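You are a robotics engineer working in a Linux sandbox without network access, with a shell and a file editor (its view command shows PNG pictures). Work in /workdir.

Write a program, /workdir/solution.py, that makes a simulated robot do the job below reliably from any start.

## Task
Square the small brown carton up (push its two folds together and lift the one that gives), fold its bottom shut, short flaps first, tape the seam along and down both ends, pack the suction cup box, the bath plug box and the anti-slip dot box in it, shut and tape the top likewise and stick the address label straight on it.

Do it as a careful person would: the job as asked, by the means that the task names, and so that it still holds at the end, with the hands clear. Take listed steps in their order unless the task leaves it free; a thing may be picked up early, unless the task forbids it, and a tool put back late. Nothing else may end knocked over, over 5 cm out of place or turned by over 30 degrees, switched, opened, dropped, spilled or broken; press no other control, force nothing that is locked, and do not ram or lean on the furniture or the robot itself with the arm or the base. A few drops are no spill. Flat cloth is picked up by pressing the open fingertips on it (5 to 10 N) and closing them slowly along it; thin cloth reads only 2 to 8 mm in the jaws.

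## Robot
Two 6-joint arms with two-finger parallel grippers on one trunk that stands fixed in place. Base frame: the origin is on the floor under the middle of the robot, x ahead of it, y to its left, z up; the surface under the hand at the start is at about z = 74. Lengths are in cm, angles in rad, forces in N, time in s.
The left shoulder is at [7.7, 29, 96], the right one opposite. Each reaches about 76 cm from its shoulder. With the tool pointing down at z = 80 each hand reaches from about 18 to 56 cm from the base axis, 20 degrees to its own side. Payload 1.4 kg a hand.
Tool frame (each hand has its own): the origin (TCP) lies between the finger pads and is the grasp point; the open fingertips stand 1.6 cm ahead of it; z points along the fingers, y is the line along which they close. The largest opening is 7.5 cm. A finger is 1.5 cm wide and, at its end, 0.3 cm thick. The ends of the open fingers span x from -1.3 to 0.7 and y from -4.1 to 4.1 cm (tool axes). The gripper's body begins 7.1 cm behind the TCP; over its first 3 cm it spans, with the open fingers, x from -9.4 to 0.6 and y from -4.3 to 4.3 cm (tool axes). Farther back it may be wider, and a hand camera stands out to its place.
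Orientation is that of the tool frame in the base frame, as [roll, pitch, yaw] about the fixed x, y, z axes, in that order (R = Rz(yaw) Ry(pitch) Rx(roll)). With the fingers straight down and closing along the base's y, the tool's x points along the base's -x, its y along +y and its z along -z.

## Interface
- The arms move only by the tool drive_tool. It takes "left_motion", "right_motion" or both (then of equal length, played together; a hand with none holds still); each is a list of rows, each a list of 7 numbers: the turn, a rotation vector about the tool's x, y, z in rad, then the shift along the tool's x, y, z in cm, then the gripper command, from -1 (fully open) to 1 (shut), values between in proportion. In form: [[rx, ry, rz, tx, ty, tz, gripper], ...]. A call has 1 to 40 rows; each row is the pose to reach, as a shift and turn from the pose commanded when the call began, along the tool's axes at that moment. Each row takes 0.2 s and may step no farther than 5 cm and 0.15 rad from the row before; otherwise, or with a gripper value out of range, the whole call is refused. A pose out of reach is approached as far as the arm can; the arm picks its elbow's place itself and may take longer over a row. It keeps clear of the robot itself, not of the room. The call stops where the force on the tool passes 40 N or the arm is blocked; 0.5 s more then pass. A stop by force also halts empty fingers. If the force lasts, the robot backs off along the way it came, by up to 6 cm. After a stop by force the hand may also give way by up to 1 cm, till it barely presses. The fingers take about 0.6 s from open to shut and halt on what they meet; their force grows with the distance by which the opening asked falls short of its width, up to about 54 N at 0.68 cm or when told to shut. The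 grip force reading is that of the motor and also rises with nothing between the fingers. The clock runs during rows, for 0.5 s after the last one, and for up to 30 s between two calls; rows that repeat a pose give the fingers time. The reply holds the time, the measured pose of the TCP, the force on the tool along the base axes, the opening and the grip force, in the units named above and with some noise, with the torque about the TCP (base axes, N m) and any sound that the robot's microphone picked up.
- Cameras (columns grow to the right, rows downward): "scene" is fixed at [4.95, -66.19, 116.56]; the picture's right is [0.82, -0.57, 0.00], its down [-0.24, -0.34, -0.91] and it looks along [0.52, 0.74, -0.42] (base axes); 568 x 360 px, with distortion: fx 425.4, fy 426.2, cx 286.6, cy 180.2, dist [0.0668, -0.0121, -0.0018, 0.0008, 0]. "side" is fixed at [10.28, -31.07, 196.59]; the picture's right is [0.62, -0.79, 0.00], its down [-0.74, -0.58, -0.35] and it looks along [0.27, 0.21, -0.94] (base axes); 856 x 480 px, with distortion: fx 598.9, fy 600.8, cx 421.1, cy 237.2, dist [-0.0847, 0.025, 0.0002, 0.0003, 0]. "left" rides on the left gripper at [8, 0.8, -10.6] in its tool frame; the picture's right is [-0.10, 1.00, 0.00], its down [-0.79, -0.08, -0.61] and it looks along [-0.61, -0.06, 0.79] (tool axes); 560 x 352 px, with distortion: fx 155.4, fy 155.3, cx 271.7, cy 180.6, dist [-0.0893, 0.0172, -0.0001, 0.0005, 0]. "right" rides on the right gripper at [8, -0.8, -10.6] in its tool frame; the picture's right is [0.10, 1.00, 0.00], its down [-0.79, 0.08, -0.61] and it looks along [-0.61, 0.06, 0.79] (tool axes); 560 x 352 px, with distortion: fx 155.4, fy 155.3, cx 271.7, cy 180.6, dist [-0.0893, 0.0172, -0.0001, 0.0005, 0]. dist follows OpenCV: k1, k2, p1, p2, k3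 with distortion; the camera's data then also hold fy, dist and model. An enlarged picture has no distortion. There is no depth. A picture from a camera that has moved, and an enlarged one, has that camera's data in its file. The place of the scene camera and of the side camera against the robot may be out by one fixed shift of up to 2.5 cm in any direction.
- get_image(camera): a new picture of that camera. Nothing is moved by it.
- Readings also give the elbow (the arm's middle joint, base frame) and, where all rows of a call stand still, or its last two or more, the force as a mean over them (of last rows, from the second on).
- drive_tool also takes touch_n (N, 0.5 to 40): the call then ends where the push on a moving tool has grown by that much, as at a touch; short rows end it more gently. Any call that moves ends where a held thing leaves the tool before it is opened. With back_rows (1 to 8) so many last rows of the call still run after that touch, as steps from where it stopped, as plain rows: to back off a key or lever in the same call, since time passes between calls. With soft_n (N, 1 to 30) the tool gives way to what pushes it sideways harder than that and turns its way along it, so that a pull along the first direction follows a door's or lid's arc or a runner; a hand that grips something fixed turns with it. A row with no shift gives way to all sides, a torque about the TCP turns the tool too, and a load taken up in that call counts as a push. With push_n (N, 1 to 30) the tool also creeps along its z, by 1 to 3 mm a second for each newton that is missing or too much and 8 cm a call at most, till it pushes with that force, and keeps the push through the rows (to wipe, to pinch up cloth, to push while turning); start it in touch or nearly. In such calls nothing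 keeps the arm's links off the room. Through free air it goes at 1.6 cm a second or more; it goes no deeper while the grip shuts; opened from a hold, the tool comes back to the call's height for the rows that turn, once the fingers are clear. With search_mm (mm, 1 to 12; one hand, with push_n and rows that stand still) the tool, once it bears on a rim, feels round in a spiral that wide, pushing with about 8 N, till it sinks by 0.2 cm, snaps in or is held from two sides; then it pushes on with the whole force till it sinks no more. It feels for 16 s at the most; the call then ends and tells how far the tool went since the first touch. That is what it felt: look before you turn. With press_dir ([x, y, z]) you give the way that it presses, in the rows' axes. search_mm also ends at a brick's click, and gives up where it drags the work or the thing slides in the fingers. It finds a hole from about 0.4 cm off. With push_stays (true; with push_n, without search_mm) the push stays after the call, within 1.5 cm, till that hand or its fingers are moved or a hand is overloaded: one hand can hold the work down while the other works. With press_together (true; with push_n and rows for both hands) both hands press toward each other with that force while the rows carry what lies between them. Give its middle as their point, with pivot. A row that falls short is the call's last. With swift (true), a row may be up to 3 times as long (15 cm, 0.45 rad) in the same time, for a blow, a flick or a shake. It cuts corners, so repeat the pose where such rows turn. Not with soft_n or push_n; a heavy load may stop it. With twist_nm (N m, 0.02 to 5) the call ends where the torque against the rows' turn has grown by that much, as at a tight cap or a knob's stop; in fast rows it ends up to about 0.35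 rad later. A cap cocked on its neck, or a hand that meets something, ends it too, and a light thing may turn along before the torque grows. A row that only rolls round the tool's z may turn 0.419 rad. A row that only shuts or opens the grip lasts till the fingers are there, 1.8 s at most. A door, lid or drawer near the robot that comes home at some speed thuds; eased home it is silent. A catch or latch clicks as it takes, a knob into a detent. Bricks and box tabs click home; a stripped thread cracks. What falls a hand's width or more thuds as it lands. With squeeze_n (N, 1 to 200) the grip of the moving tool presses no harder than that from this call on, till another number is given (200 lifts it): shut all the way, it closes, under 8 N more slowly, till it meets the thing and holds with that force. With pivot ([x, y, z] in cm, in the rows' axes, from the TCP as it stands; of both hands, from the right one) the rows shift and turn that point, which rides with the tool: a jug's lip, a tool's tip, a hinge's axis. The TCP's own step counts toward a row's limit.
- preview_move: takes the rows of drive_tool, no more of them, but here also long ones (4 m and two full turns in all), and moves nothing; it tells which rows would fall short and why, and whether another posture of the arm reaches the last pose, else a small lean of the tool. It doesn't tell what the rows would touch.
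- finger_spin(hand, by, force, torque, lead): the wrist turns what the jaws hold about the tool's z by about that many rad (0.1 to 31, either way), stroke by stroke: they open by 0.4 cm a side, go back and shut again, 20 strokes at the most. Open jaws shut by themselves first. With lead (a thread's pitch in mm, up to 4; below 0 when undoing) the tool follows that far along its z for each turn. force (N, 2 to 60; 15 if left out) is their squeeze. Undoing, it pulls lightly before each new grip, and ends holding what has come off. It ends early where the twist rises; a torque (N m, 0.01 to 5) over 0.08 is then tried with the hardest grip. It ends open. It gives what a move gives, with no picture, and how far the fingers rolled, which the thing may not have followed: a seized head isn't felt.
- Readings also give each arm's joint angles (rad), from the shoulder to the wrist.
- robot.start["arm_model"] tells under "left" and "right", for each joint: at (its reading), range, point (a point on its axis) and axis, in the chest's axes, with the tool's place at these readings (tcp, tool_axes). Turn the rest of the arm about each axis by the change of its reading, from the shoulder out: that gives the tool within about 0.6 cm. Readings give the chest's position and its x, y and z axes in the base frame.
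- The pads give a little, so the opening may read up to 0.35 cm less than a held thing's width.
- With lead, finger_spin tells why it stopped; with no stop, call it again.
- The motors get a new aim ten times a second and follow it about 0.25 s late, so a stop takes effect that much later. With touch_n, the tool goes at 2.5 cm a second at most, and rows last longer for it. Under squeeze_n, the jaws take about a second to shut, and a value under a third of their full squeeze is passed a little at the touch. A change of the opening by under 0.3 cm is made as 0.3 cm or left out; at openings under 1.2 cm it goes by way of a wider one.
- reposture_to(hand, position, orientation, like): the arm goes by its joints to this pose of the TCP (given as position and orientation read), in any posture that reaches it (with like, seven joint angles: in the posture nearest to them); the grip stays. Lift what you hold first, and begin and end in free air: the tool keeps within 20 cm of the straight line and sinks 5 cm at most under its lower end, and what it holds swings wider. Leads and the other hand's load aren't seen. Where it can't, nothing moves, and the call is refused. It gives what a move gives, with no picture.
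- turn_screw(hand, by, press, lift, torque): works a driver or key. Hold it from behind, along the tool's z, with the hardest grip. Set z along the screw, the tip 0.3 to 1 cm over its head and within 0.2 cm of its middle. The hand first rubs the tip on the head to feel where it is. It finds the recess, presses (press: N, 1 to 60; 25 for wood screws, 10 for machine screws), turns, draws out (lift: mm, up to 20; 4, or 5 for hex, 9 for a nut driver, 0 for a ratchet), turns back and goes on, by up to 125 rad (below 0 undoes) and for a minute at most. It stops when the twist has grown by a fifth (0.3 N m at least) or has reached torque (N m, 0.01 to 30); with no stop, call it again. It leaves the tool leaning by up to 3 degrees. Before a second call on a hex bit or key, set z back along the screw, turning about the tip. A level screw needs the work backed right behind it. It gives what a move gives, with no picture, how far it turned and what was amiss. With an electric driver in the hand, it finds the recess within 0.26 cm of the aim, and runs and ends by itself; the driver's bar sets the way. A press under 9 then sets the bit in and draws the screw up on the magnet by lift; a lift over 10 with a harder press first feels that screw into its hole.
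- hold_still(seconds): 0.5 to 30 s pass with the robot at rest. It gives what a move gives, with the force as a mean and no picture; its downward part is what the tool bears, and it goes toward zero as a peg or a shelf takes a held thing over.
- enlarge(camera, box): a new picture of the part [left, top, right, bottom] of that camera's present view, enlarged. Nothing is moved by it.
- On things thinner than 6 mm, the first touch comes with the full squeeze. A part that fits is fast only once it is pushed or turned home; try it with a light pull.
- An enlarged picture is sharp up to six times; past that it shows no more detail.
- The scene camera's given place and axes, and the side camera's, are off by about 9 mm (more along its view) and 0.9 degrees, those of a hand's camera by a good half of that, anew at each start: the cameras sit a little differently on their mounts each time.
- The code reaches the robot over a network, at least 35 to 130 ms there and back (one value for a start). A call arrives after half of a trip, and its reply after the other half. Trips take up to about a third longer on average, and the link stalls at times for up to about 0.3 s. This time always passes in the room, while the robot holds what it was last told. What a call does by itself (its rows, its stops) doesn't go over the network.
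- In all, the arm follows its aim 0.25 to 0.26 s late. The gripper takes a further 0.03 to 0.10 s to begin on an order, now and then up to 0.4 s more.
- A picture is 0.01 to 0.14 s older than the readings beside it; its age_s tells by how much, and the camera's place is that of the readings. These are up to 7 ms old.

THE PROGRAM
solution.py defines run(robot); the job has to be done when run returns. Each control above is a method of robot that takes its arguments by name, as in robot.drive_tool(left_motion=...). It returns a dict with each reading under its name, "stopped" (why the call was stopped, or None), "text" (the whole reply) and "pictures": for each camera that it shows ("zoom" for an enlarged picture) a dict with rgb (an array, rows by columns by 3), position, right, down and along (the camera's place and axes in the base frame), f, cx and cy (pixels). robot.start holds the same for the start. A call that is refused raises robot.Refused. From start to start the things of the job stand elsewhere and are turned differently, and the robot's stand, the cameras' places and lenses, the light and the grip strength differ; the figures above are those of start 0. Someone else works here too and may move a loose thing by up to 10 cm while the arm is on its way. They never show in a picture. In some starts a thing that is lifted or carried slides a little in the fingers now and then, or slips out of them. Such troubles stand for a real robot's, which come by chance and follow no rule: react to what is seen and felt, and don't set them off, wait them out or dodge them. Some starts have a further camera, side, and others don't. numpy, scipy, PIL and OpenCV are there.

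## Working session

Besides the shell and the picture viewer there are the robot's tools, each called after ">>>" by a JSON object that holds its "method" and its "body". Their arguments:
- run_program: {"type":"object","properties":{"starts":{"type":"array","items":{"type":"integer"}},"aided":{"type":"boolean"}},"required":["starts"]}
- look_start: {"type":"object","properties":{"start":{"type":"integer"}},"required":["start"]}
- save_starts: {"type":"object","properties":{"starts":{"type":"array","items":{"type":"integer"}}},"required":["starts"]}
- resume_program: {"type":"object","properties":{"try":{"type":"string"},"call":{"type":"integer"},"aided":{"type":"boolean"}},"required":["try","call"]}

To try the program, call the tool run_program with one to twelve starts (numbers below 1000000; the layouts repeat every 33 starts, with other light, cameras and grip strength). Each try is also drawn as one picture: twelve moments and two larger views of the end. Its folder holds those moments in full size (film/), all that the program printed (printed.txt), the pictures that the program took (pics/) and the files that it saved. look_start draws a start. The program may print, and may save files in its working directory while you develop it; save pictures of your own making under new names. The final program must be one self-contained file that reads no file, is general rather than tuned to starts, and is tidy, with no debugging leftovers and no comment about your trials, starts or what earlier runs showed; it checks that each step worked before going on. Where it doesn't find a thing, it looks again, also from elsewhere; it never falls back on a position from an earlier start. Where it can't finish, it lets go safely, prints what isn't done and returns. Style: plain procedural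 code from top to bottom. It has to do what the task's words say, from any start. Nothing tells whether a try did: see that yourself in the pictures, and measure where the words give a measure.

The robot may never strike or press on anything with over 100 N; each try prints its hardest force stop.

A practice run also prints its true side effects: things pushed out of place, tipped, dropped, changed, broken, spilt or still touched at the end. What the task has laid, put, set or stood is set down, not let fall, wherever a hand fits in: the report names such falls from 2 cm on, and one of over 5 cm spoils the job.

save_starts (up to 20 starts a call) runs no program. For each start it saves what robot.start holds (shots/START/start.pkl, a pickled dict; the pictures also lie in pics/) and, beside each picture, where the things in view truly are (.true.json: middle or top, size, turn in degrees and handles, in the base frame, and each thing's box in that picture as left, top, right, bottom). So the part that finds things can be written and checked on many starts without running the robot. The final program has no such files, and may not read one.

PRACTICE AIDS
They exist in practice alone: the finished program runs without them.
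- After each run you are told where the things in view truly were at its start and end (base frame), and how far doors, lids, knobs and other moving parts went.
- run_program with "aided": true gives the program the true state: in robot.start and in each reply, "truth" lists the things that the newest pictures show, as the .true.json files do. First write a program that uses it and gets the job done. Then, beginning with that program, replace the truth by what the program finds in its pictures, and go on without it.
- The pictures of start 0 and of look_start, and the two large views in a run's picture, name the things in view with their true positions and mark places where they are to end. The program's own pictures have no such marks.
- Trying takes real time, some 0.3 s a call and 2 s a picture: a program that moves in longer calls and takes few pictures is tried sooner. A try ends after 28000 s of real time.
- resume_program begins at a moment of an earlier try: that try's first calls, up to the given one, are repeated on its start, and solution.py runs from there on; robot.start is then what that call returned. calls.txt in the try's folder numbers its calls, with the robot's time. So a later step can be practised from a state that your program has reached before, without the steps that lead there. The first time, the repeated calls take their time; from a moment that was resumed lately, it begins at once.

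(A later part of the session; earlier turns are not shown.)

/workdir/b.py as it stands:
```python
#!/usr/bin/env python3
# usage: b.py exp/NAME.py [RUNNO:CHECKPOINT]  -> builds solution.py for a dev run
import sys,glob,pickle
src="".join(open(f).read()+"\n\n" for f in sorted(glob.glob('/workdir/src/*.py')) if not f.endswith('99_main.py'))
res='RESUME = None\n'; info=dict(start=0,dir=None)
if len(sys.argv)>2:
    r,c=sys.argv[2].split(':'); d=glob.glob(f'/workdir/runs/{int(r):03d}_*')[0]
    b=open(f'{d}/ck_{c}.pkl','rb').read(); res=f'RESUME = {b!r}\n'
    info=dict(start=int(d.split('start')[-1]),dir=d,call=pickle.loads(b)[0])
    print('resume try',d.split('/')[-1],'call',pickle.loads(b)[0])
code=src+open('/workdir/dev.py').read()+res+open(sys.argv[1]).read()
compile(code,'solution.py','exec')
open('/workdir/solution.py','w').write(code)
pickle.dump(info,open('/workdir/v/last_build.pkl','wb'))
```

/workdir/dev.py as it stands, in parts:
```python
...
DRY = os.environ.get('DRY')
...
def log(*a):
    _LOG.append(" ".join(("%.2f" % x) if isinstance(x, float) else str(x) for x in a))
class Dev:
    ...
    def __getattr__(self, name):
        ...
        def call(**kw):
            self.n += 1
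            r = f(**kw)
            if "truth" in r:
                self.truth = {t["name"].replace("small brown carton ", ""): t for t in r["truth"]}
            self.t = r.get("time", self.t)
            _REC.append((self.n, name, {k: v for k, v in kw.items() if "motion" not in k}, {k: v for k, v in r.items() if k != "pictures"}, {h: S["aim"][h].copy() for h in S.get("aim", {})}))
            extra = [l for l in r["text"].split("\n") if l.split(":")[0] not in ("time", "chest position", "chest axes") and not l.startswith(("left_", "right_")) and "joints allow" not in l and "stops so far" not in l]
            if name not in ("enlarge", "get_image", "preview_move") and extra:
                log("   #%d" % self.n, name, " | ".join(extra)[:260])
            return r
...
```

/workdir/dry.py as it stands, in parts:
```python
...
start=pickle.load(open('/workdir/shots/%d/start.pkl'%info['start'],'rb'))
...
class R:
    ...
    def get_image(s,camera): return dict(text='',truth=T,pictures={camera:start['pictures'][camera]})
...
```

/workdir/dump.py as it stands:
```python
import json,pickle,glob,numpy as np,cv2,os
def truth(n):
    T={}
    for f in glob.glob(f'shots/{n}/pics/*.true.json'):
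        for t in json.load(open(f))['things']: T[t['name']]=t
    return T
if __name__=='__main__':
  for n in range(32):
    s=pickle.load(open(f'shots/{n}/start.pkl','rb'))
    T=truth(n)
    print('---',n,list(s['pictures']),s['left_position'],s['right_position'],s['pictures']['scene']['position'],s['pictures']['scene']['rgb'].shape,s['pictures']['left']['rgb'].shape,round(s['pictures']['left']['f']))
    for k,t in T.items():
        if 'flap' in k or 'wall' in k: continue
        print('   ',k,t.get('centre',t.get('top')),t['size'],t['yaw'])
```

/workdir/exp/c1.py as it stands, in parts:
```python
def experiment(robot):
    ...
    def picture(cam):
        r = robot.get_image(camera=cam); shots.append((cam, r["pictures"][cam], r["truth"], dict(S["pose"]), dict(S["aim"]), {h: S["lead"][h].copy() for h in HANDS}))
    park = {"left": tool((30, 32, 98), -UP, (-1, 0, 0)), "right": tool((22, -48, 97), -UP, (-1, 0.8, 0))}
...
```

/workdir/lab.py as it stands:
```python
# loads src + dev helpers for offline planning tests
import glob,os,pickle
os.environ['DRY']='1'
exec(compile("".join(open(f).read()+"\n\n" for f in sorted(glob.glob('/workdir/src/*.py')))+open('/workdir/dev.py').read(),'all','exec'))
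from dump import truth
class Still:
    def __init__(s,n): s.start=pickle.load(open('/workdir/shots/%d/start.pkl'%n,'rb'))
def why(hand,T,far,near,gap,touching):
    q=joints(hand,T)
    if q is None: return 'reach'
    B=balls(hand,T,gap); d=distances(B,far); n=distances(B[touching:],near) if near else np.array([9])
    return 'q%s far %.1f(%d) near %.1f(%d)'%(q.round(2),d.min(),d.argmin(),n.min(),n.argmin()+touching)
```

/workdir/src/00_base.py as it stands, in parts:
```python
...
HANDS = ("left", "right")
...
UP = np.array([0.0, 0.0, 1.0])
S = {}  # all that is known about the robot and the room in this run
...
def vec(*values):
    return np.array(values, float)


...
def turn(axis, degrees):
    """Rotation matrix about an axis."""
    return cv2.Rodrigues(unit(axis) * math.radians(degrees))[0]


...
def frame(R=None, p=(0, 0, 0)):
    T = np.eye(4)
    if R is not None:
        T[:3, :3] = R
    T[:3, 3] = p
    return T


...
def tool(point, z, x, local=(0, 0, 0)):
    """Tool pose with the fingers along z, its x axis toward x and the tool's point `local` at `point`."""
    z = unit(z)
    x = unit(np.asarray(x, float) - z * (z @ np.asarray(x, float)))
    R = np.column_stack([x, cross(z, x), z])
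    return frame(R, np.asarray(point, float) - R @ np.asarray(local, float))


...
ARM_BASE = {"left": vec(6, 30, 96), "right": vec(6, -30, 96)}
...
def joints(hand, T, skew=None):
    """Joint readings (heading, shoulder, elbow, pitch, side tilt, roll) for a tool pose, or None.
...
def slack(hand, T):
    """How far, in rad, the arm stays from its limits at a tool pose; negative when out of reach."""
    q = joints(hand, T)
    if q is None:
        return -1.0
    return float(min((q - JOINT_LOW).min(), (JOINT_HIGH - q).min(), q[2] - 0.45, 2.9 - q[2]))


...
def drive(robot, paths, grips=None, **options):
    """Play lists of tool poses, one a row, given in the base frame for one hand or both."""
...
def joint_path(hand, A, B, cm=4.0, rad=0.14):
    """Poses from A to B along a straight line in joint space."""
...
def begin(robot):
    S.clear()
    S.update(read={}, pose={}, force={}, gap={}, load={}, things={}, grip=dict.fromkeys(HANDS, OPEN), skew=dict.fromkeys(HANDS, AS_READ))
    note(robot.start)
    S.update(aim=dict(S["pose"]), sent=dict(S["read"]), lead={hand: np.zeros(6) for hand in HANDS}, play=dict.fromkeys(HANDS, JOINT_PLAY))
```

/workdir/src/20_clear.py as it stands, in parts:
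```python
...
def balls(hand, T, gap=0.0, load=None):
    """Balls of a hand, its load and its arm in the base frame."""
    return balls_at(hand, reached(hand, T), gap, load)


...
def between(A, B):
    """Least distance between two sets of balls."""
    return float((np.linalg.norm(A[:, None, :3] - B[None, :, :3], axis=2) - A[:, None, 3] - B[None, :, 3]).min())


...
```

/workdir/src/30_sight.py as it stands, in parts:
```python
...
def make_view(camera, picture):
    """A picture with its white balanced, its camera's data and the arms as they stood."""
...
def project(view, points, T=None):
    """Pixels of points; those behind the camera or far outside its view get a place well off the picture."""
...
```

View /workdir/v/m.jpg

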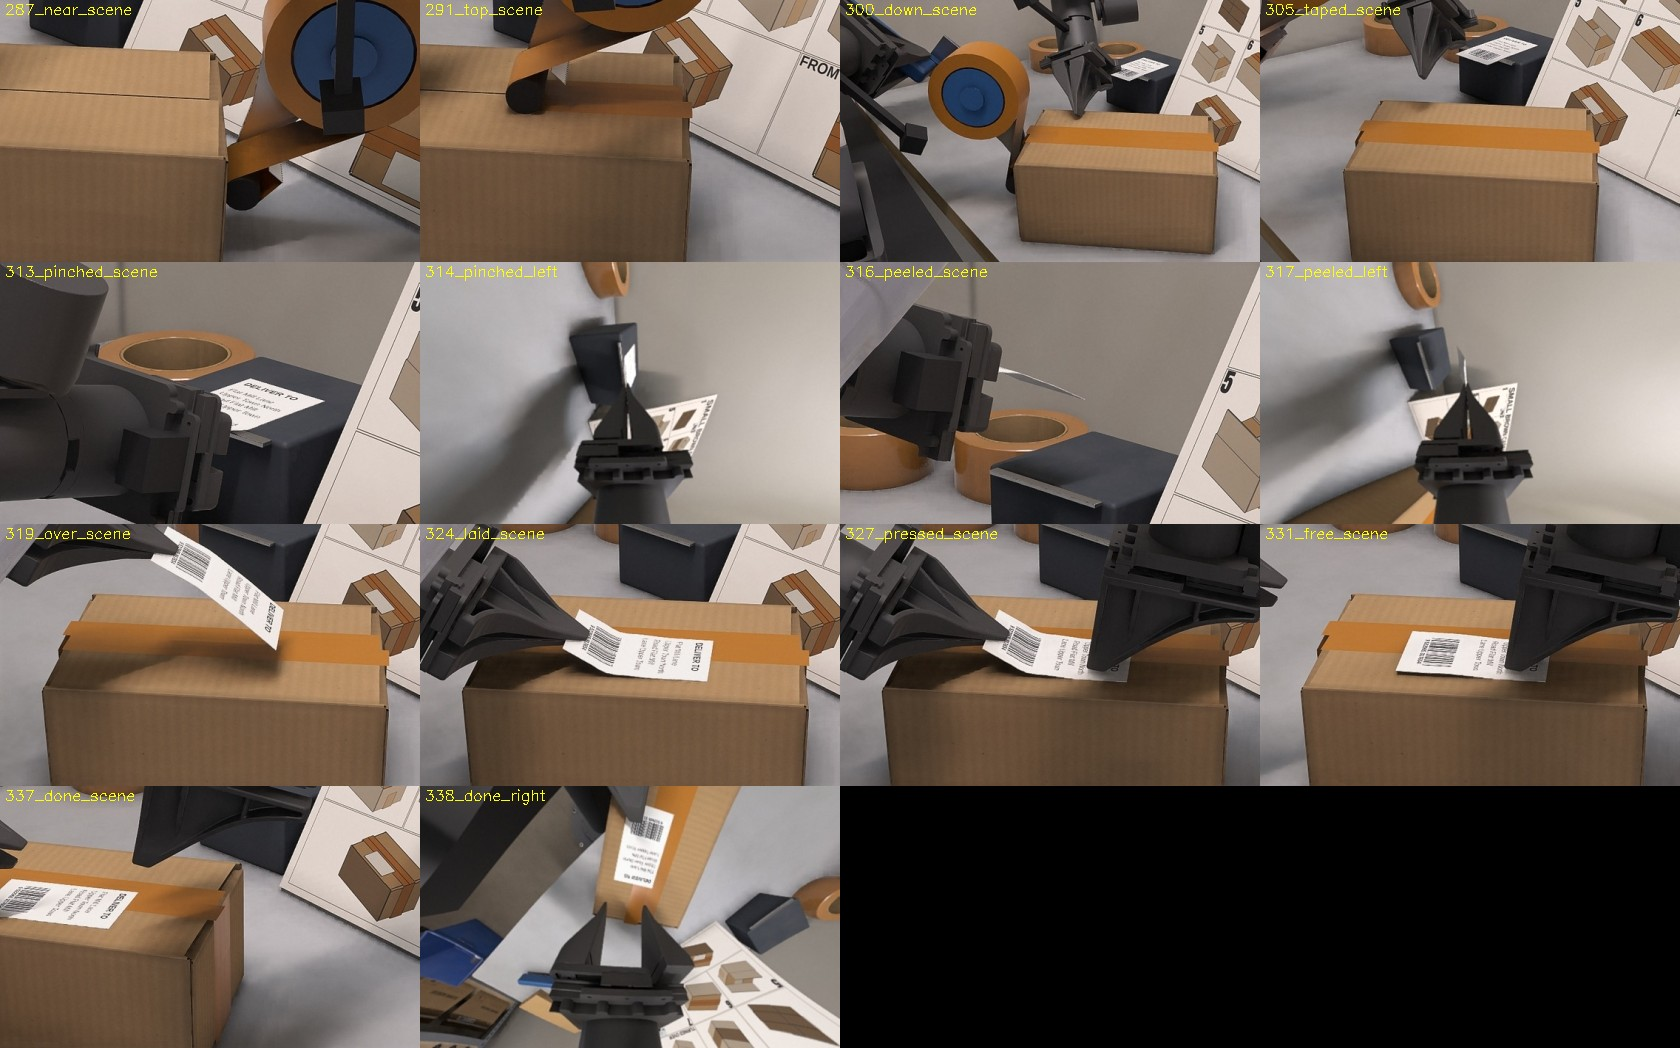

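```bash
cd /workdir && cat exp/c1.py | head -24; cat > k23.py <<'EOF'
from lab import *
ims=[]
for n in (11,29,23,1,12,9,26,7):
    r=Still(n); begin(r); v=make_view('side',r.start['pictures']['side'])
    k=2.2; X,Y=np.meshgrid(105-np.arange(260)/k,95-np.arange(420)/k,indexing='ij')
    uv=project(v,np.dstack([X,Y,X*0+74])).astype(np.float32)
    im=cv2.remap(r.start['pictures']['side']['rgb'][:,:,::-1],uv,None,cv2.INTER_LINEAR)
    P=lambda x,y:(int((95-y)*k),int((105-x)*k))
    for x in range(0,101,20):
        for y in range(-80,81,20): cv2.circle(im,P(x,y),1,(0,255,255),-1)
    for h in HANDS: cv2.circle(im,P(*ARM_BASE[h][:2]),5,(0,0,255),1); cv2.circle(im,P(*S['pose'][h][:2,3]),3,(0,255,0),-1)
    cv2.putText(im,str(n),(5,20),0,.6,(0,255,255),2); ims.append(im)
cv2.imwrite('v/m.jpg',np.vstack([np.hstack(ims[:4]),np.hstack(ims[4:])]))
P=np.array([[*Still(n).start['left_position'],*Still(n).start['right_position']] for n in range(32)]); print(P.min(0),P.max(0))
print(np.array([Still(n).start['pictures']['scene']['position'] for n in range(32)]).round().astype(int).tolist())
print({(c,Still(n).start['pictures'][c]['rgb'].shape[:2],round(Still(n).start['pictures'][c]['f'],-1)) for n in range(32) for c in ('left',)})
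EOF
python3 k23.py
```

```text
def experiment(robot):
    dice = np.random.default_rng(3); shots = []
    F = true_flat(robot); centre = at(F, (0, 3, 0))
    S["room"] = {"table": [block(frame(None, (50, 0, 70)), (200, 200, 26))], "leaflet": [block(F @ frame(None, (33, -8, 14)), (36, 60, 30))], "wall": [block(frame(None, (30, 58, 100)), (200, 20, 200))]}
    def picture(cam):
        r = robot.get_image(camera=cam); shots.append((cam, r["pictures"][cam], r["truth"], dict(S["pose"]), dict(S["aim"]), {h: S["lead"][h].copy() for h in HANDS}))
    park = {"left": tool((30, 32, 98), -UP, (-1, 0, 0)), "right": tool((22, -48, 97), -UP, (-1, 0.8, 0))}
    for h in HANDS: travel(robot, h, park[h])
    for cam in robot.start["pictures"]: picture(cam)
    options = leanings(60, range(0, 360, 15))
    for h in HANDS:
        k = 0
        while k < 14:
            T = frame(options[dice.integers(len(options))], centre + vec(dice.uniform(-15, 5), dice.uniform(-20, 20), dice.uniform(13, 28)))
            view = T[:3, :3] @ vec(-0.61, 0, 0.79)
            if margin(h, T, room(), None, 7.5) < 1.5 or view @ unit(centre - at(T, (8, 0, -10.6))) < 0.8: continue
            try: travel(robot, h, T)
            except Failed as e: log(e); continue
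            picture(h); k += 1
        travel(robot, h, park[h])
    pickle.dump(shots, open("shots.pkl", "wb"))
[ 15.74   5.07  95.21  25.37 -25.16  95.53] [ 36.61  53.76 102.5   35.64   0.77 100.75]
[[5, -66, 117], [39, -9, 169], [44, -60, 107], [10, -71, 111], [-2, -61, 104], [38, -60, 107], [-4, -99, 118], [-36, -82, 136], [-1, -62, 121], [18, 2, 205], [3, -65, 110], [-3, -84, 107], [13, -115, 119], [65, -16, 173], [-13, -107, 133], [55, 4, 174], [54, 6, 175], [3, -115, 111], [5, -63, 109], [63, 17, 170], [2, -71, 108], [3, -101, 133], [-2, -67, 104], [89, -83, 123], [-2, -104, 132], [59, 5, 171], [-2, 21, 199], [4, -70, 117], [-2, -74, 111], [2, -77, 122], [-14, -93, 130], [58, -16, 173]]
{('left', (352, 560), 160.0)}
```

View /workdir/v/m.jpg

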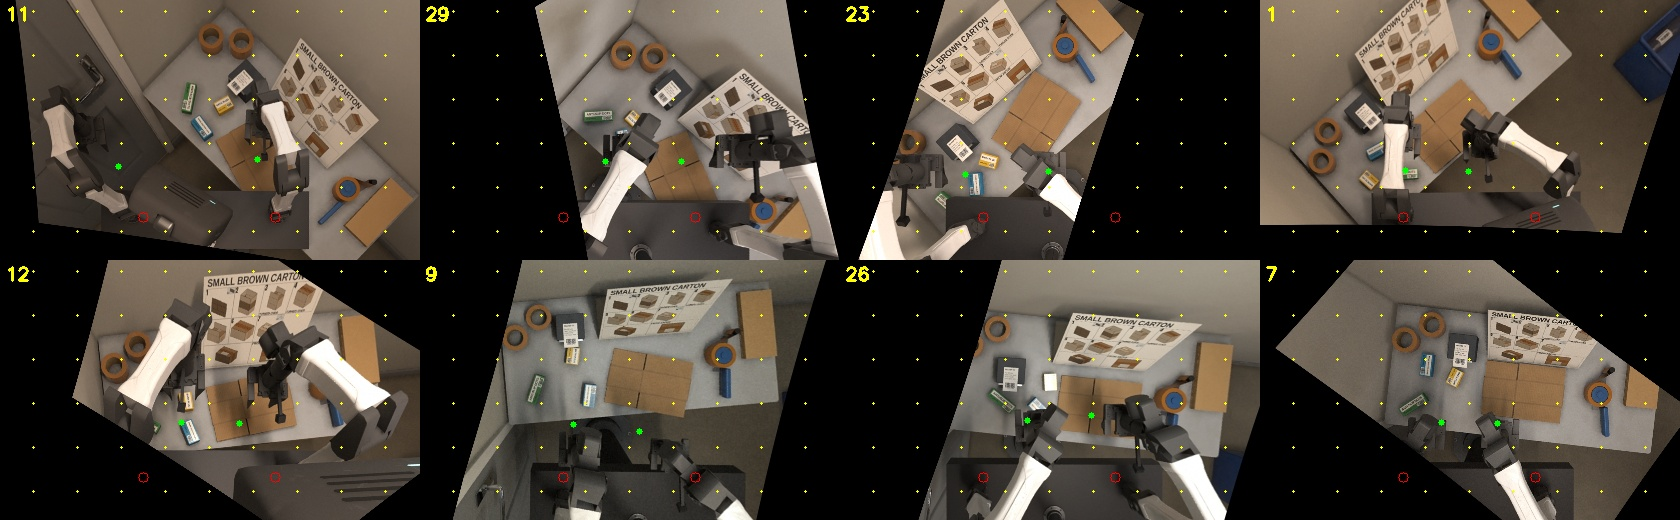

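```bash
cd /workdir && cat > exp/c2.py <<'EOF'
LOOKOUTS = (((27, 24, 104), (15, 6, -30), 0), ((31, 10, 104), (12, -14, -30), 70), ((39, 20, 104), (10, -8, -30), -70),
            ((34, 12, 88), (6, -10, -14), 90), ((42, 24, 90), (1, -4, -16), -20), ((36, 18, 88), (22, -10, -14), -85))
def lookout(hand, point, way, roll):
    mirror = vec(1, 1 if hand == "left" else -1, 1)
    T = tool(point * mirror - vec(0, 12 * (hand == "right"), 0), way * mirror, (-1, 0, -1))
    return T @ frame(turn(UP, roll * mirror[1]))
def experiment(robot):
    shots = []
    def picture(cam):
        r = robot.get_image(camera=cam); shots.append((cam, r["pictures"][cam], r["truth"], dict(S["read"]), dict(S["gap"])))
    yaw = robot.truth["inside"]["yaw"]
    for k, key in enumerate(LOOKOUTS[:3 if yaw < -125 else 6]):
        if DRY: log("!", k, *[joints(h, lookout(h, *key)) for h in HANDS], min(slack(h, lookout(h, *key)) for h in HANDS), between(*[balls(h, lookout(h, *key), 7.5) for h in HANDS]))
        drive(robot, {h: joint_path(h, S["aim"][h], lookout(h, *key)) for h in HANDS})
        for cam in robot.start["pictures"] if k == 0 else HANDS: picture(cam)
    pickle.dump(shots, open("shots.pkl", "wb"))
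EOF
./b.py exp/c2.py && ./dry.py
```

```text
drive 6 left slack -0.08 row 11 [-0.11 -0.02  2.98 -0.85 -0.29 -1.63] [35.69 17.79 88.26]
! 0 [-0.46 -0.36  1.89  1.26  0.36 -0.5 ] [-0.19 -0.46  1.97  1.15 -0.09 -0.11] 0.28 45.10
! 1 [-0.73 -0.18  1.81  0.96 -0.07  0.72] [ 0.27 -0.38  1.94  1.1   0.3  -1.13] 0.43 17.54
! 2 [-0.07  0.03  1.64  1.14 -0.23 -1.17] [-0.32  0.12  1.53  1.26  0.33  0.78] 0.28 38.48
! 3 [-0.54 -0.13  2.51  0.13 -0.31  1.27] [ 0.02 -0.24  2.56  0.4   0.57 -1.76] 0.30 24.47
! 4 [-0.04  0.48  1.56  1.03 -0.24 -0.17] [-0.26  0.56  1.44  1.15  0.25 -0.13] 0.39 51.23
! 5 [-0.11 -0.01  2.97 -0.84 -0.28 -1.62] [-0.5   0.03  2.82 -0.51  0.77  1.19] -0.07 35.88
real time 0 s, calls 20, sim 22 s
```

```bash
cd /workdir && sed -i 's/((36, 18, 88), (22, -10, -14), -85)/((42, 16, 90), (20, -8, -16), -85)/' exp/c2.py && ./b.py exp/c2.py && ./dry.py | tail -2
```

```text
! 5 [-0.19  0.01  2.63 -0.42 -0.15 -1.64] [-0.28  0.03  2.58 -0.28  0.52  1.32] 0.27 30.19
real time 0 s, calls 20, sim 22 s
```

>>> {"method": "run_program", "body": {"starts": [33,36,40,42,45,47,49,59,34,44], "aided": true}}

```text
start 33: the program ran to its end; ended at 23 s after 20 calls; force stops 0; side effects: none; picture: runs/058_start33/film.png
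truly, at the start (base frame, cm): suction cup box middle [30.2, 14.2, 75.8], turned -61.0 degrees; small brown carton inside top [39.8, -7.0, 81.8], turned -87.0 degrees; bath plug box middle [47.3, 17.1, 75.5], turned 116.0 degrees; anti-slip dot box middle [32.8, 26.1, 75.3], turned 164.0 degrees; address label middle [60.8, 14.4, 81.5], turned -78.0 degrees; small brown carton front bottom flap middle [35.4, -7.2, 74.2], turned to 0.0 degrees (shut 90.0, open 0.0); small brown carton left bottom flap middle [35.6, -3.7, 74.8], turned to 0.0 degrees (shut 90.0, open 0.0); small brown carton back bottom flap middle [36.1, -22.2, 75.1], turned to 0.0 degrees (shut 90.0, open 0.0); small brown carton left wall middle [44.1, -3.3, 74.8], turned to 2.0 degrees (shut 90.0, open 0.0); small brown carton right bottom flap middle [36.6, -25.7, 74.4], turned to -0.0 degrees (shut 90.0, open 0.0); small brown carton back wall middle [45.0, -21.8, 75.1], turned to 178.0 degrees (shut 90.0, open 0.0); small brown carton right wall middle [45.1, -25.3, 74.4], turned to 2.0 degrees (shut 90.0, open 0.0); small brown carton left top flap middle [52.6, -2.9, 74.8], turned to 0.0 degrees (shut 90.0, open 0.0); small brown carton front top flap middle [53.1, -6.4, 74.2], turned to 0.0 degrees (shut 90.0, open 0.0); small brown carton back top flap middle [53.8, -21.4, 75.1], turned to 0.0 degrees (shut 90.0, open 0.0); small brown carton right top flap middle [53.6, -24.9, 74.4], turned to -0.0 degrees (shut 90.0, open 0.0)
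truly, at the end (base frame, cm): small brown carton middle [44.2, -6.8, 74.2], turned -87.0 degrees; suction cup box middle [30.2, 14.2, 75.8], turned -61.0 degrees; small brown carton inside top [39.8, -7.0, 81.8], turned -87.0 degrees; bath plug box middle [47.3, 17.1, 75.5], turned 116.0 degrees; anti-slip dot box middle [32.8, 26.1, 75.3], turned 164.0 degrees; address label middle [60.8, 14.4, 81.5], turned -78.0 degrees; small brown carton right wall middle [45.1, -25.3, 74.4], turned to 2.0 degrees (shut 90.0, open 0.0); small brown carton back wall middle [45.0, -21.8, 75.1], turned to 178.0 degrees (shut 90.0, open 0.0); small brown carton right bottom flap middle [36.6, -25.7, 74.4], turned to -0.0 degrees (shut 90.0, open 0.0); small brown carton back bottom flap middle [36.1, -22.2, 75.1], turned to 0.0 degrees (shut 90.0, open 0.0); small brown carton right top flap middle [53.6, -24.9, 74.4], turned to -0.0 degrees (shut 90.0, open 0.0); small brown carton back top flap middle [53.8, -21.4, 75.1], turned to 0.0 degrees (shut 90.0, open 0.0); small brown carton left wall middle [44.1, -3.3, 74.8], turned to 2.0 degrees (shut 90.0, open 0.0); small brown carton left bottom flap middle [35.6, -3.7, 74.8], turned to 0.0 degrees (shut 90.0, open 0.0); small brown carton front bottom flap middle [35.4, -7.2, 74.2], turned to 0.0 degrees (shut 90.0, open 0.0); label feeder middle [64.1, 15.0, 77.7], turned -78.0 degrees
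truly, parts that move: small brown carton front bottom flap turns from 90 (shut) to 0 (open) degrees: 0 at the start, 0 to 0 on the way, 0 at the end; small brown carton left bottom flap turns from 90 (shut) to 0 (open) degrees: 0 at the start, 0 to 0 on the way, 0 at the end; small brown carton back bottom flap turns from 90 (shut) to 0 (open) degrees: 0 at the start, 0 to 0 on the way, 0 at the end; small brown carton left wall turns from 90 (shut) to 0 (open) degrees: 2 at the start, 2 to 2 on the way, 2 at the end; small brown carton right bottom flap turns from 90 (shut) to 0 (open) degrees: -0 at the start, -0 to -0 on the way, -0 at the end; small brown carton back wall turns from 90 (shut) to 0 (open) degrees: 178 at the start, 178 to 178 on the way, 178 at the end; small brown carton right wall turns from 90 (shut) to 0 (open) degrees: 2 at the start, 2 to 2 on the way, 2 at the end; small brown carton left top flap turns from 90 (shut) to 0 (open) degrees: 0 at the start, 0 to 0 on the way, 0 at the end

start 36: the program ran to its end; ended at 23 s after 20 calls; force stops 0; side effects: none; picture: runs/058_start36/film.png
truly, at the start (base frame, cm): suction cup box middle [35.9, 9.5, 75.8], turned 148.0 degrees; small brown carton inside top [46.9, -8.0, 81.8], turned -91.0 degrees; bath plug box middle [50.8, 10.2, 75.5], turned 12.0 degrees; anti-slip dot box middle [37.9, 26.4, 75.3], turned 142.0 degrees; address label middle [64.6, 13.0, 81.5], turned -91.0 degrees; small brown carton front bottom flap middle [42.4, -7.9, 74.2], turned to 0.0 degrees (shut 90.0, open 0.0); small brown carton back bottom flap middle [42.1, -22.9, 75.1], turned to 0.0 degrees (shut 90.0, open 0.0); small brown carton left bottom flap middle [42.9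, -4.4, 74.8], turned to 0.0 degrees (shut 90.0, open 0.0); small brown carton right bottom flap middle [42.4, -26.4, 74.4], turned to -0.0 degrees (shut 90.0, open 0.0); small brown carton left wall middle [51.4, -4.6, 74.8], turned to 2.0 degrees (shut 90.0, open 0.0); small brown carton back wall middle [51.0, -23.1, 75.1], turned to 178.0 degrees (shut 90.0, open 0.0); small brown carton right wall middle [50.9, -26.7, 74.4], turned to 2.0 degrees (shut 90.0, open 0.0); small brown carton left top flap middle [59.9, -4.8, 74.8], turned to 0.0 degrees (shut 90.0, open 0.0); small brown carton front top flap middle [60.2, -8.4, 74.2], turned to 0.0 degrees (shut 90.0, open 0.0); small brown carton back top flap middle [59.8, -23.3, 75.1], turned to 0.0 degrees (shut 90.0, open 0.0); small brown carton right top flap middle [59.4, -26.8, 74.4], turned to -0.0 degrees (shut 90.0, open 0.0)
truly, at the end (base frame, cm): small brown carton middle [51.3, -8.1, 74.2], turned -91.0 degrees; suction cup box middle [35.9, 9.5, 75.8], turned 148.0 degrees; small brown carton inside top [46.9, -8.0, 81.8], turned -91.0 degrees; bath plug box middle [50.8, 10.2, 75.5], turned 12.0 degrees; anti-slip dot box middle [37.9, 26.4, 75.3], turned 142.0 degrees; address label middle [64.6, 13.0, 81.5], turned -91.0 degrees; small brown carton right bottom flap middle [42.4, -26.4, 74.4], turned to -0.0 degrees (shut 90.0, open 0.0); small brown carton back bottom flap middle [42.1, -22.9, 75.1], turned to 0.0 degrees (shut 90.0, open 0.0); small brown carton right wall middle [50.9, -26.7, 74.4], turned to 2.0 degrees (shut 90.0, open 0.0); small brown carton back wall middle [51.0, -23.1, 75.1], turned to 178.0 degrees (shut 90.0, open 0.0); small brown carton right top flap middle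 [59.4, -26.8, 74.4], turned to -0.0 degrees (shut 90.0, open 0.0); small brown carton back top flap middle [59.8, -23.3, 75.1], turned to 0.0 degrees (shut 90.0, open 0.0); small brown carton front bottom flap middle [42.4, -7.9, 74.2], turned to 0.0 degrees (shut 90.0, open 0.0); small brown carton left bottom flap middle [42.9, -4.4, 74.8], turned to 0.0 degrees (shut 90.0, open 0.0); blue tape gun middle [49.7, -50.2, 76.9], turned 9.0 degrees; small brown carton left wall middle [51.4, -4.6, 74.8], turned to 2.0 degrees (shut 90.0, open 0.0)
truly, parts that move: small brown carton front bottom flap turns from 90 (shut) to 0 (open) degrees: 0 at the start, 0 to 0 on the way, 0 at the end; small brown carton back bottom flap turns from 90 (shut) to 0 (open) degrees: 0 at the start, 0 to 0 on the way, 0 at the end; small brown carton left bottom flap turns from 90 (shut) to 0 (open) degrees: 0 at the start, 0 to 0 on the way, 0 at the end; small brown carton right bottom flap turns from 90 (shut) to 0 (open) degrees: -0 at the start, -0 to -0 on the way, -0 at the end; small brown carton left wall turns from 90 (shut) to 0 (open) degrees: 2 at the start, 2 to 2 on the way, 2 at the end; small brown carton back wall turns from 90 (shut) to 0 (open) degrees: 178 at the start, 178 to 178 on the way, 178 at the end; small brown carton right wall turns from 90 (shut) to 0 (open) degrees: 2 at the start, 2 to 2 on the way, 2 at the end; small brown carton left top flap turns from 90 (shut) to 0 (open) degrees: 0 at the start, 0 to 0 on the way, 0 at the end

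start 40: the program ran to its end; ended at 23 s after 20 calls; force stops 0; side effects: none; picture: runs/058_start40/film.png
truly, at the start (base frame, cm): suction cup box middle [58.8, 19.8, 75.8], turned 174.0 degrees; small brown carton inside top [43.3, -15.8, 81.8], turned -96.0 degrees; bath plug box middle [53.3, 7.2, 75.5], turned 154.0 degrees; anti-slip dot box middle [41.0, 26.1, 75.3], turned -57.0 degrees; address label middle [62.8, 3.6, 81.5], turned -96.0 degrees; small brown carton front bottom flap middle [38.9, -15.3, 74.2], turned to 0.0 degrees (shut 90.0, open 0.0); small brown carton left bottom flap middle [39.7, -11.8, 74.8], turned to 0.0 degrees (shut 90.0, open 0.0); small brown carton back bottom flap middle [37.2, -30.2, 75.1], turned to 0.0 degrees (shut 90.0, open 0.0); small brown carton left wall middle [48.1, -12.8, 74.8], turned to 2.0 degrees (shut 90.0, open 0.0); small brown carton back wall middle [46.0, -31.2, 75.1], turned to 178.0 degrees (shut 90.0, open 0.0); small brown carton right bottom flap middle [37.2, -33.7, 74.4], turned to -0.0 degrees (shut 90.0, open 0.0); small brown carton right wall middle [45.6, -34.7, 74.4], turned to 2.0 degrees (shut 90.0, open 0.0); small brown carton front top flap middle [56.5, -17.3, 74.2], turned to 0.0 degrees (shut 90.0, open 0.0); small brown carton left top flap middle [56.5, -13.8, 74.8], turned to 0.0 degrees (shut 90.0, open 0.0); small brown carton back top flap middle [54.8, -32.2, 75.1], turned to 0.0 degrees (shut 90.0, open 0.0); small brown carton right top flap middle [54.0, -35.6, 74.4], turned to -0.0 degrees (shut 90.0, open 0.0)
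truly, at the end (base frame, cm): small brown carton middle [47.7, -16.3, 74.2], turned -96.0 degrees; suction cup box middle [58.8, 19.8, 75.8], turned 174.0 degrees; small brown carton inside top [43.3, -15.8, 81.8], turned -96.0 degrees; bath plug box middle [53.3, 7.2, 75.5], turned 154.0 degrees; anti-slip dot box middle [41.0, 26.1, 75.3], turned -57.0 degrees; address label middle [62.8, 3.6, 81.5], turned -96.0 degrees; small brown carton back wall middle [46.0, -31.2, 75.1], turned to 178.0 degrees (shut 90.0, open 0.0); small brown carton back bottom flap middle [37.2, -30.2, 75.1], turned to 0.0 degrees (shut 90.0, open 0.0); small brown carton right wall middle [45.6, -34.7, 74.4], turned to 2.0 degrees (shut 90.0, open 0.0); small brown carton right bottom flap middle [37.2, -33.7, 74.4], turned to -0.0 degrees (shut 90.0, open 0.0); small brown carton back top flap middle [54.8, -32.2, 75.1], turned to 0.0 degrees (shut 90.0, open 0.0); small brown carton front bottom flap middle [38.9, -15.3, 74.2], turned to 0.0 degrees (shut 90.0, open 0.0); small brown carton right top flap middle [54.0, -35.6, 74.4], turned to -0.0 degrees (shut 90.0, open 0.0); small brown carton left wall middle [48.1, -12.8, 74.8], turned to 2.0 degrees (shut 90.0, open 0.0); small brown carton left bottom flap middle [39.7, -11.8, 74.8], turned to 0.0 degrees (shut 90.0, open 0.0); small brown carton front top flap middle [56.5, -17.3, 74.2], turned to 0.0 degrees (shut 90.0, open 0.0)
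truly, parts that move: small brown carton front bottom flap turns from 90 (shut) to 0 (open) degrees: 0 at the start, 0 to 0 on the way, 0 at the end; small brown carton left bottom flap turns from 90 (shut) to 0 (open) degrees: 0 at the start, 0 to 0 on the way, 0 at the end; small brown carton back bottom flap turns from 90 (shut) to 0 (open) degrees: 0 at the start, 0 to 0 on the way, 0 at the end; small brown carton left wall turns from 90 (shut) to 0 (open) degrees: 2 at the start, 2 to 2 on the way, 2 at the end; small brown carton back wall turns from 90 (shut) to 0 (open) degrees: 178 at the start, 178 to 178 on the way, 178 at the end; small brown carton right bottom flap turns from 90 (shut) to 0 (open) degrees: -0 at the start, -0 to -0 on the way, -0 at the end; small brown carton right wall turns from 90 (shut) to 0 (open) degrees: 2 at the start, 2 to 2 on the way, 2 at the end; small brown carton front top flap turns from 90 (shut) to 0 (open) degrees: 0 at the start, 0 to 0 on the way, 0 at the end

start 42: the program ran to its end; ended at 24 s after 20 calls; force stops 0; side effects: none; picture: runs/058_start42/film.png
truly, at the start (base frame, cm): suction cup box middle [45.0, 19.0, 75.8], turned -6.0 degrees; small brown carton inside top [47.8, 0.1, 81.8], turned -100.0 degrees; bath plug box middle [62.6, 26.6, 75.5], turned 174.0 degrees; anti-slip dot box middle [47.3, 42.9, 75.3], turned -18.0 degrees; address label middle [71.2, 27.9, 81.5], turned -86.0 degrees; small brown carton back bottom flap middle [40.9, -13.9, 75.1], turned to 0.0 degrees (shut 90.0, open 0.0); small brown carton front bottom flap middle [43.5, 0.8, 74.2], turned to 0.0 degrees (shut 90.0, open 0.0); small brown carton left bottom flap middle [44.5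, 4.2, 74.8], turned to 0.0 degrees (shut 90.0, open 0.0); small brown carton back wall middle [49.7, -15.5, 75.1], turned to 178.0 degrees (shut 90.0, open 0.0); small brown carton left wall middle [52.8, 2.8, 74.8], turned to 2.0 degrees (shut 90.0, open 0.0); small brown carton back top flap middle [58.4, -17.0, 75.1], turned to 0.0 degrees (shut 90.0, open 0.0); small brown carton front top flap middle [61.0, -2.2, 74.2], turned to 0.0 degrees (shut 90.0, open 0.0); small brown carton left top flap middle [61.2, 1.3, 74.8], turned to 0.0 degrees (shut 90.0, open 0.0)
truly, at the end (base frame, cm): small brown carton middle [52.2, -0.7, 74.2], turned -100.0 degrees; suction cup box middle [45.0, 19.0, 75.8], turned -6.0 degrees; small brown carton inside top [47.8, 0.1, 81.8], turned -100.0 degrees; bath plug box middle [62.6, 26.6, 75.5], turned 174.0 degrees; anti-slip dot box middle [47.3, 42.9, 75.3], turned -18.0 degrees; address label middle [71.2, 27.9, 81.5], turned -86.0 degrees; small brown carton left bottom flap middle [44.5, 4.2, 74.8], turned to 0.0 degrees (shut 90.0, open 0.0); small brown carton back bottom flap middle [40.9, -13.9, 75.1], turned to 0.0 degrees (shut 90.0, open 0.0); small brown carton back wall middle [49.7, -15.5, 75.1], turned to 178.0 degrees (shut 90.0, open 0.0); small brown carton front bottom flap middle [43.5, 0.8, 74.2], turned to 0.0 degrees (shut 90.0, open 0.0); small brown carton left wall middle [52.8, 2.8, 74.8], turned to 2.0 degrees (shut 90.0, open 0.0); small brown carton back top flap middle [58.4, -17.0, 75.1], turned to 0.0 degrees (shut 90.0, open 0.0); blue tape gun middle [60.1, -39.7, 76.9], turned 2.0 degrees; small brown carton left top flap middle [61.2, 1.3, 74.8], turned to 0.0 degrees (shut 90.0,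 open 0.0); small brown carton front top flap middle [61.0, -2.2, 74.2], turned to 0.0 degrees (shut 90.0, open 0.0); label feeder middle [74.5, 28.1, 77.7], turned -86.0 degrees
truly, parts that move: small brown carton back bottom flap turns from 90 (shut) to 0 (open) degrees: 0 at the start, 0 to 0 on the way, 0 at the end; small brown carton front bottom flap turns from 90 (shut) to 0 (open) degrees: 0 at the start, 0 to 0 on the way, 0 at the end; small brown carton left bottom flap turns from 90 (shut) to 0 (open) degrees: 0 at the start, 0 to 0 on the way, 0 at the end; small brown carton back wall turns from 90 (shut) to 0 (open) degrees: 178 at the start, 178 to 178 on the way, 178 at the end; small brown carton left wall turns from 90 (shut) to 0 (open) degrees: 2 at the start, 2 to 2 on the way, 2 at the end; small brown carton back top flap turns from 90 (shut) to 0 (open) degrees: 0 at the start, 0 to 0 on the way, 0 at the end; small brown carton front top flap turns from 90 (shut) to 0 (open) degrees: 0 at the start, 0 to 0 on the way, 0 at the end; small brown carton left top flap turns from 90 (shut) to 0 (open) degrees: 0 at the start, 0 to 0 on the way, 0 at the end

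start 45: the program ran to its end; ended at 24 s after 20 calls; force stops 0; side effects: none; picture: runs/058_start45/film.png
truly, at the start (base frame, cm): small brown carton middle [36.7, -10.3, 74.2], turned -78.0 degrees; suction cup box middle [26.0, 9.9, 75.8], turned -158.0 degrees; small brown carton inside top [32.3, -11.2, 81.8], turned -78.0 degrees; bath plug box middle [39.6, 11.7, 75.5], turned -171.0 degrees; anti-slip dot box middle [30.6, 29.5, 75.3], turned 61.0 degrees; address label middle [47.5, 18.5, 81.5], turned -77.0 degrees; small brown carton left bottom flap middle [27.7, -8.6, 74.8], turned to 0.0 degrees (shut 90.0, open 0.0); small brown carton front bottom flap middle [28.0, -12.1, 74.2], turned to 0.0 degrees (shut 90.0, open 0.0); small brown carton left wall middle [36.0, -6.8, 74.8], turned to 2.0 degrees (shut 90.0, open 0.0); small brown carton back bottom flap middle [31.2, -26.8, 75.1], turned to 0.0 degrees (shut 90.0, open 0.0); small brown carton left top flap middle [44.3, -5.1, 74.8], turned to 0.0 degrees (shut 90.0, open 0.0); small brown carton back wall middle [39.9, -24.9, 75.1], turned to 178.0 degrees (shut 90.0, open 0.0); small brown carton front top flap middle [45.4, -8.4, 74.2], turned to 0.0 degrees (shut 90.0, open 0.0); small brown carton right bottom flap middle [32.3, -30.1, 74.4], turned to -0.0 degrees (shut 90.0, open 0.0); small brown carton right wall middle [40.6, -28.4, 74.4], turned to 2.0 degrees (shut 90.0, open 0.0); small brown carton back top flap middle [48.5, -23.1, 75.1], turned to 0.0 degrees (shut 90.0, open 0.0)
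truly, at the end (base frame, cm): small brown carton middle [36.7, -10.3, 74.2], turned -78.0 degrees; suction cup box middle [26.0, 9.9, 75.8], turned -158.0 degrees; small brown carton inside top [32.3, -11.2, 81.8], turned -78.0 degrees; bath plug box middle [39.6, 11.7, 75.5], turned -171.0 degrees; anti-slip dot box middle [30.6, 29.5, 75.3], turned 61.0 degrees; address label middle [47.5, 18.5, 81.5], turned -77.0 degrees; label feeder middle [50.8, 19.3, 77.7], turned -77.0 degrees; small brown carton back wall middle [39.9, -24.9, 75.1], turned to 178.0 degrees (shut 90.0, open 0.0); small brown carton right wall middle [40.6, -28.4, 74.4], turned to 2.0 degrees (shut 90.0, open 0.0); small brown carton back top flap middle [48.5, -23.1, 75.1], turned to 0.0 degrees (shut 90.0, open 0.0); small brown carton right top flap middle [48.9, -26.6, 74.4], turned to -0.0 degrees (shut 90.0, open 0.0); small brown carton back bottom flap middle [31.2, -26.8, 75.1], turned to 0.0 degrees (shut 90.0, open 0.0); small brown carton right bottom flap middle [32.3, -30.1, 74.4], turned to -0.0 degrees (shut 90.0, open 0.0); small brown carton front top flap middle [45.4, -8.4, 74.2], turned to 0.0 degrees (shut 90.0, open 0.0); small brown carton left top flap middle [44.3, -5.1, 74.8], turned to 0.0 degrees (shut 90.0, open 0.0); small brown carton front bottom flap middle [28.0, -12.1, 74.2], turned to 0.0 degrees (shut 90.0, open 0.0)
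truly, parts that move: small brown carton left bottom flap turns from 90 (shut) to 0 (open) degrees: 0 at the start, 0 to 0 on the way, 0 at the end; small brown carton front bottom flap turns from 90 (shut) to 0 (open) degrees: 0 at the start, 0 to 0 on the way, 0 at the end; small brown carton left wall turns from 90 (shut) to 0 (open) degrees: 2 at the start, 2 to 2 on the way, 2 at the end; small brown carton back bottom flap turns from 90 (shut) to 0 (open) degrees: 0 at the start, 0 to 0 on the way, 0 at the end; small brown carton left top flap turns from 90 (shut) to 0 (open) degrees: 0 at the start, 0 to 0 on the way, 0 at the end; small brown carton back wall turns from 90 (shut) to 0 (open) degrees: 178 at the start, 178 to 178 on the way, 178 at the end; small brown carton front top flap turns from 90 (shut) to 0 (open) degrees: 0 at the start, 0 to 0 on the way, 0 at the end; small brown carton right bottom flap turns from 90 (shut) to 0 (open) degrees: -0 at the start, -0 to -0 on the way, -0 at the end

start 47: the program ran to its end; ended at 22 s after 20 calls; force stops 0; side effects: none; picture: runs/058_start47/film.png
truly, at the start (base frame, cm): suction cup box middle [42.6, 2.9, 75.8], turned -48.0 degrees; small brown carton inside top [35.8, -17.1, 81.8], turned -86.0 degrees; bath plug box middle [57.1, 3.9, 75.5], turned 120.0 degrees; anti-slip dot box middle [56.2, 16.9, 75.3], turned 134.0 degrees; address label middle [66.2, 3.2, 81.5], turned -96.0 degrees; small brown carton front bottom flap middle [31.4, -17.4, 74.2], turned to 0.0 degrees (shut 90.0, open 0.0); small brown carton left bottom flap middle [31.5, -13.9, 74.8], turned to 0.0 degrees (shut 90.0, open 0.0); small brown carton back bottom flap middle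 [32.5, -32.3, 75.1], turned to 0.0 degrees (shut 90.0, open 0.0); small brown carton left wall middle [40.0, -13.2, 74.8], turned to 2.0 degrees (shut 90.0, open 0.0); small brown carton back wall middle [41.4, -31.7, 75.1], turned to 178.0 degrees (shut 90.0, open 0.0); small brown carton right bottom flap middle [33.2, -35.8, 74.4], turned to -0.0 degrees (shut 90.0, open 0.0); small brown carton right wall middle [41.7, -35.2, 74.4], turned to 2.0 degrees (shut 90.0, open 0.0); small brown carton front top flap middle [49.1, -16.1, 74.2], turned to 0.0 degrees (shut 90.0, open 0.0); small brown carton left top flap middle [48.5, -12.6, 74.8], turned to 0.0 degrees (shut 90.0, open 0.0); small brown carton back top flap middle [50.2, -31.0, 75.1], turned to 0.0 degrees (shut 90.0, open 0.0); door lever middle [19.7, 46.3, 102.1], turned to -0.0 degrees (shut 0.0, open 40.0)
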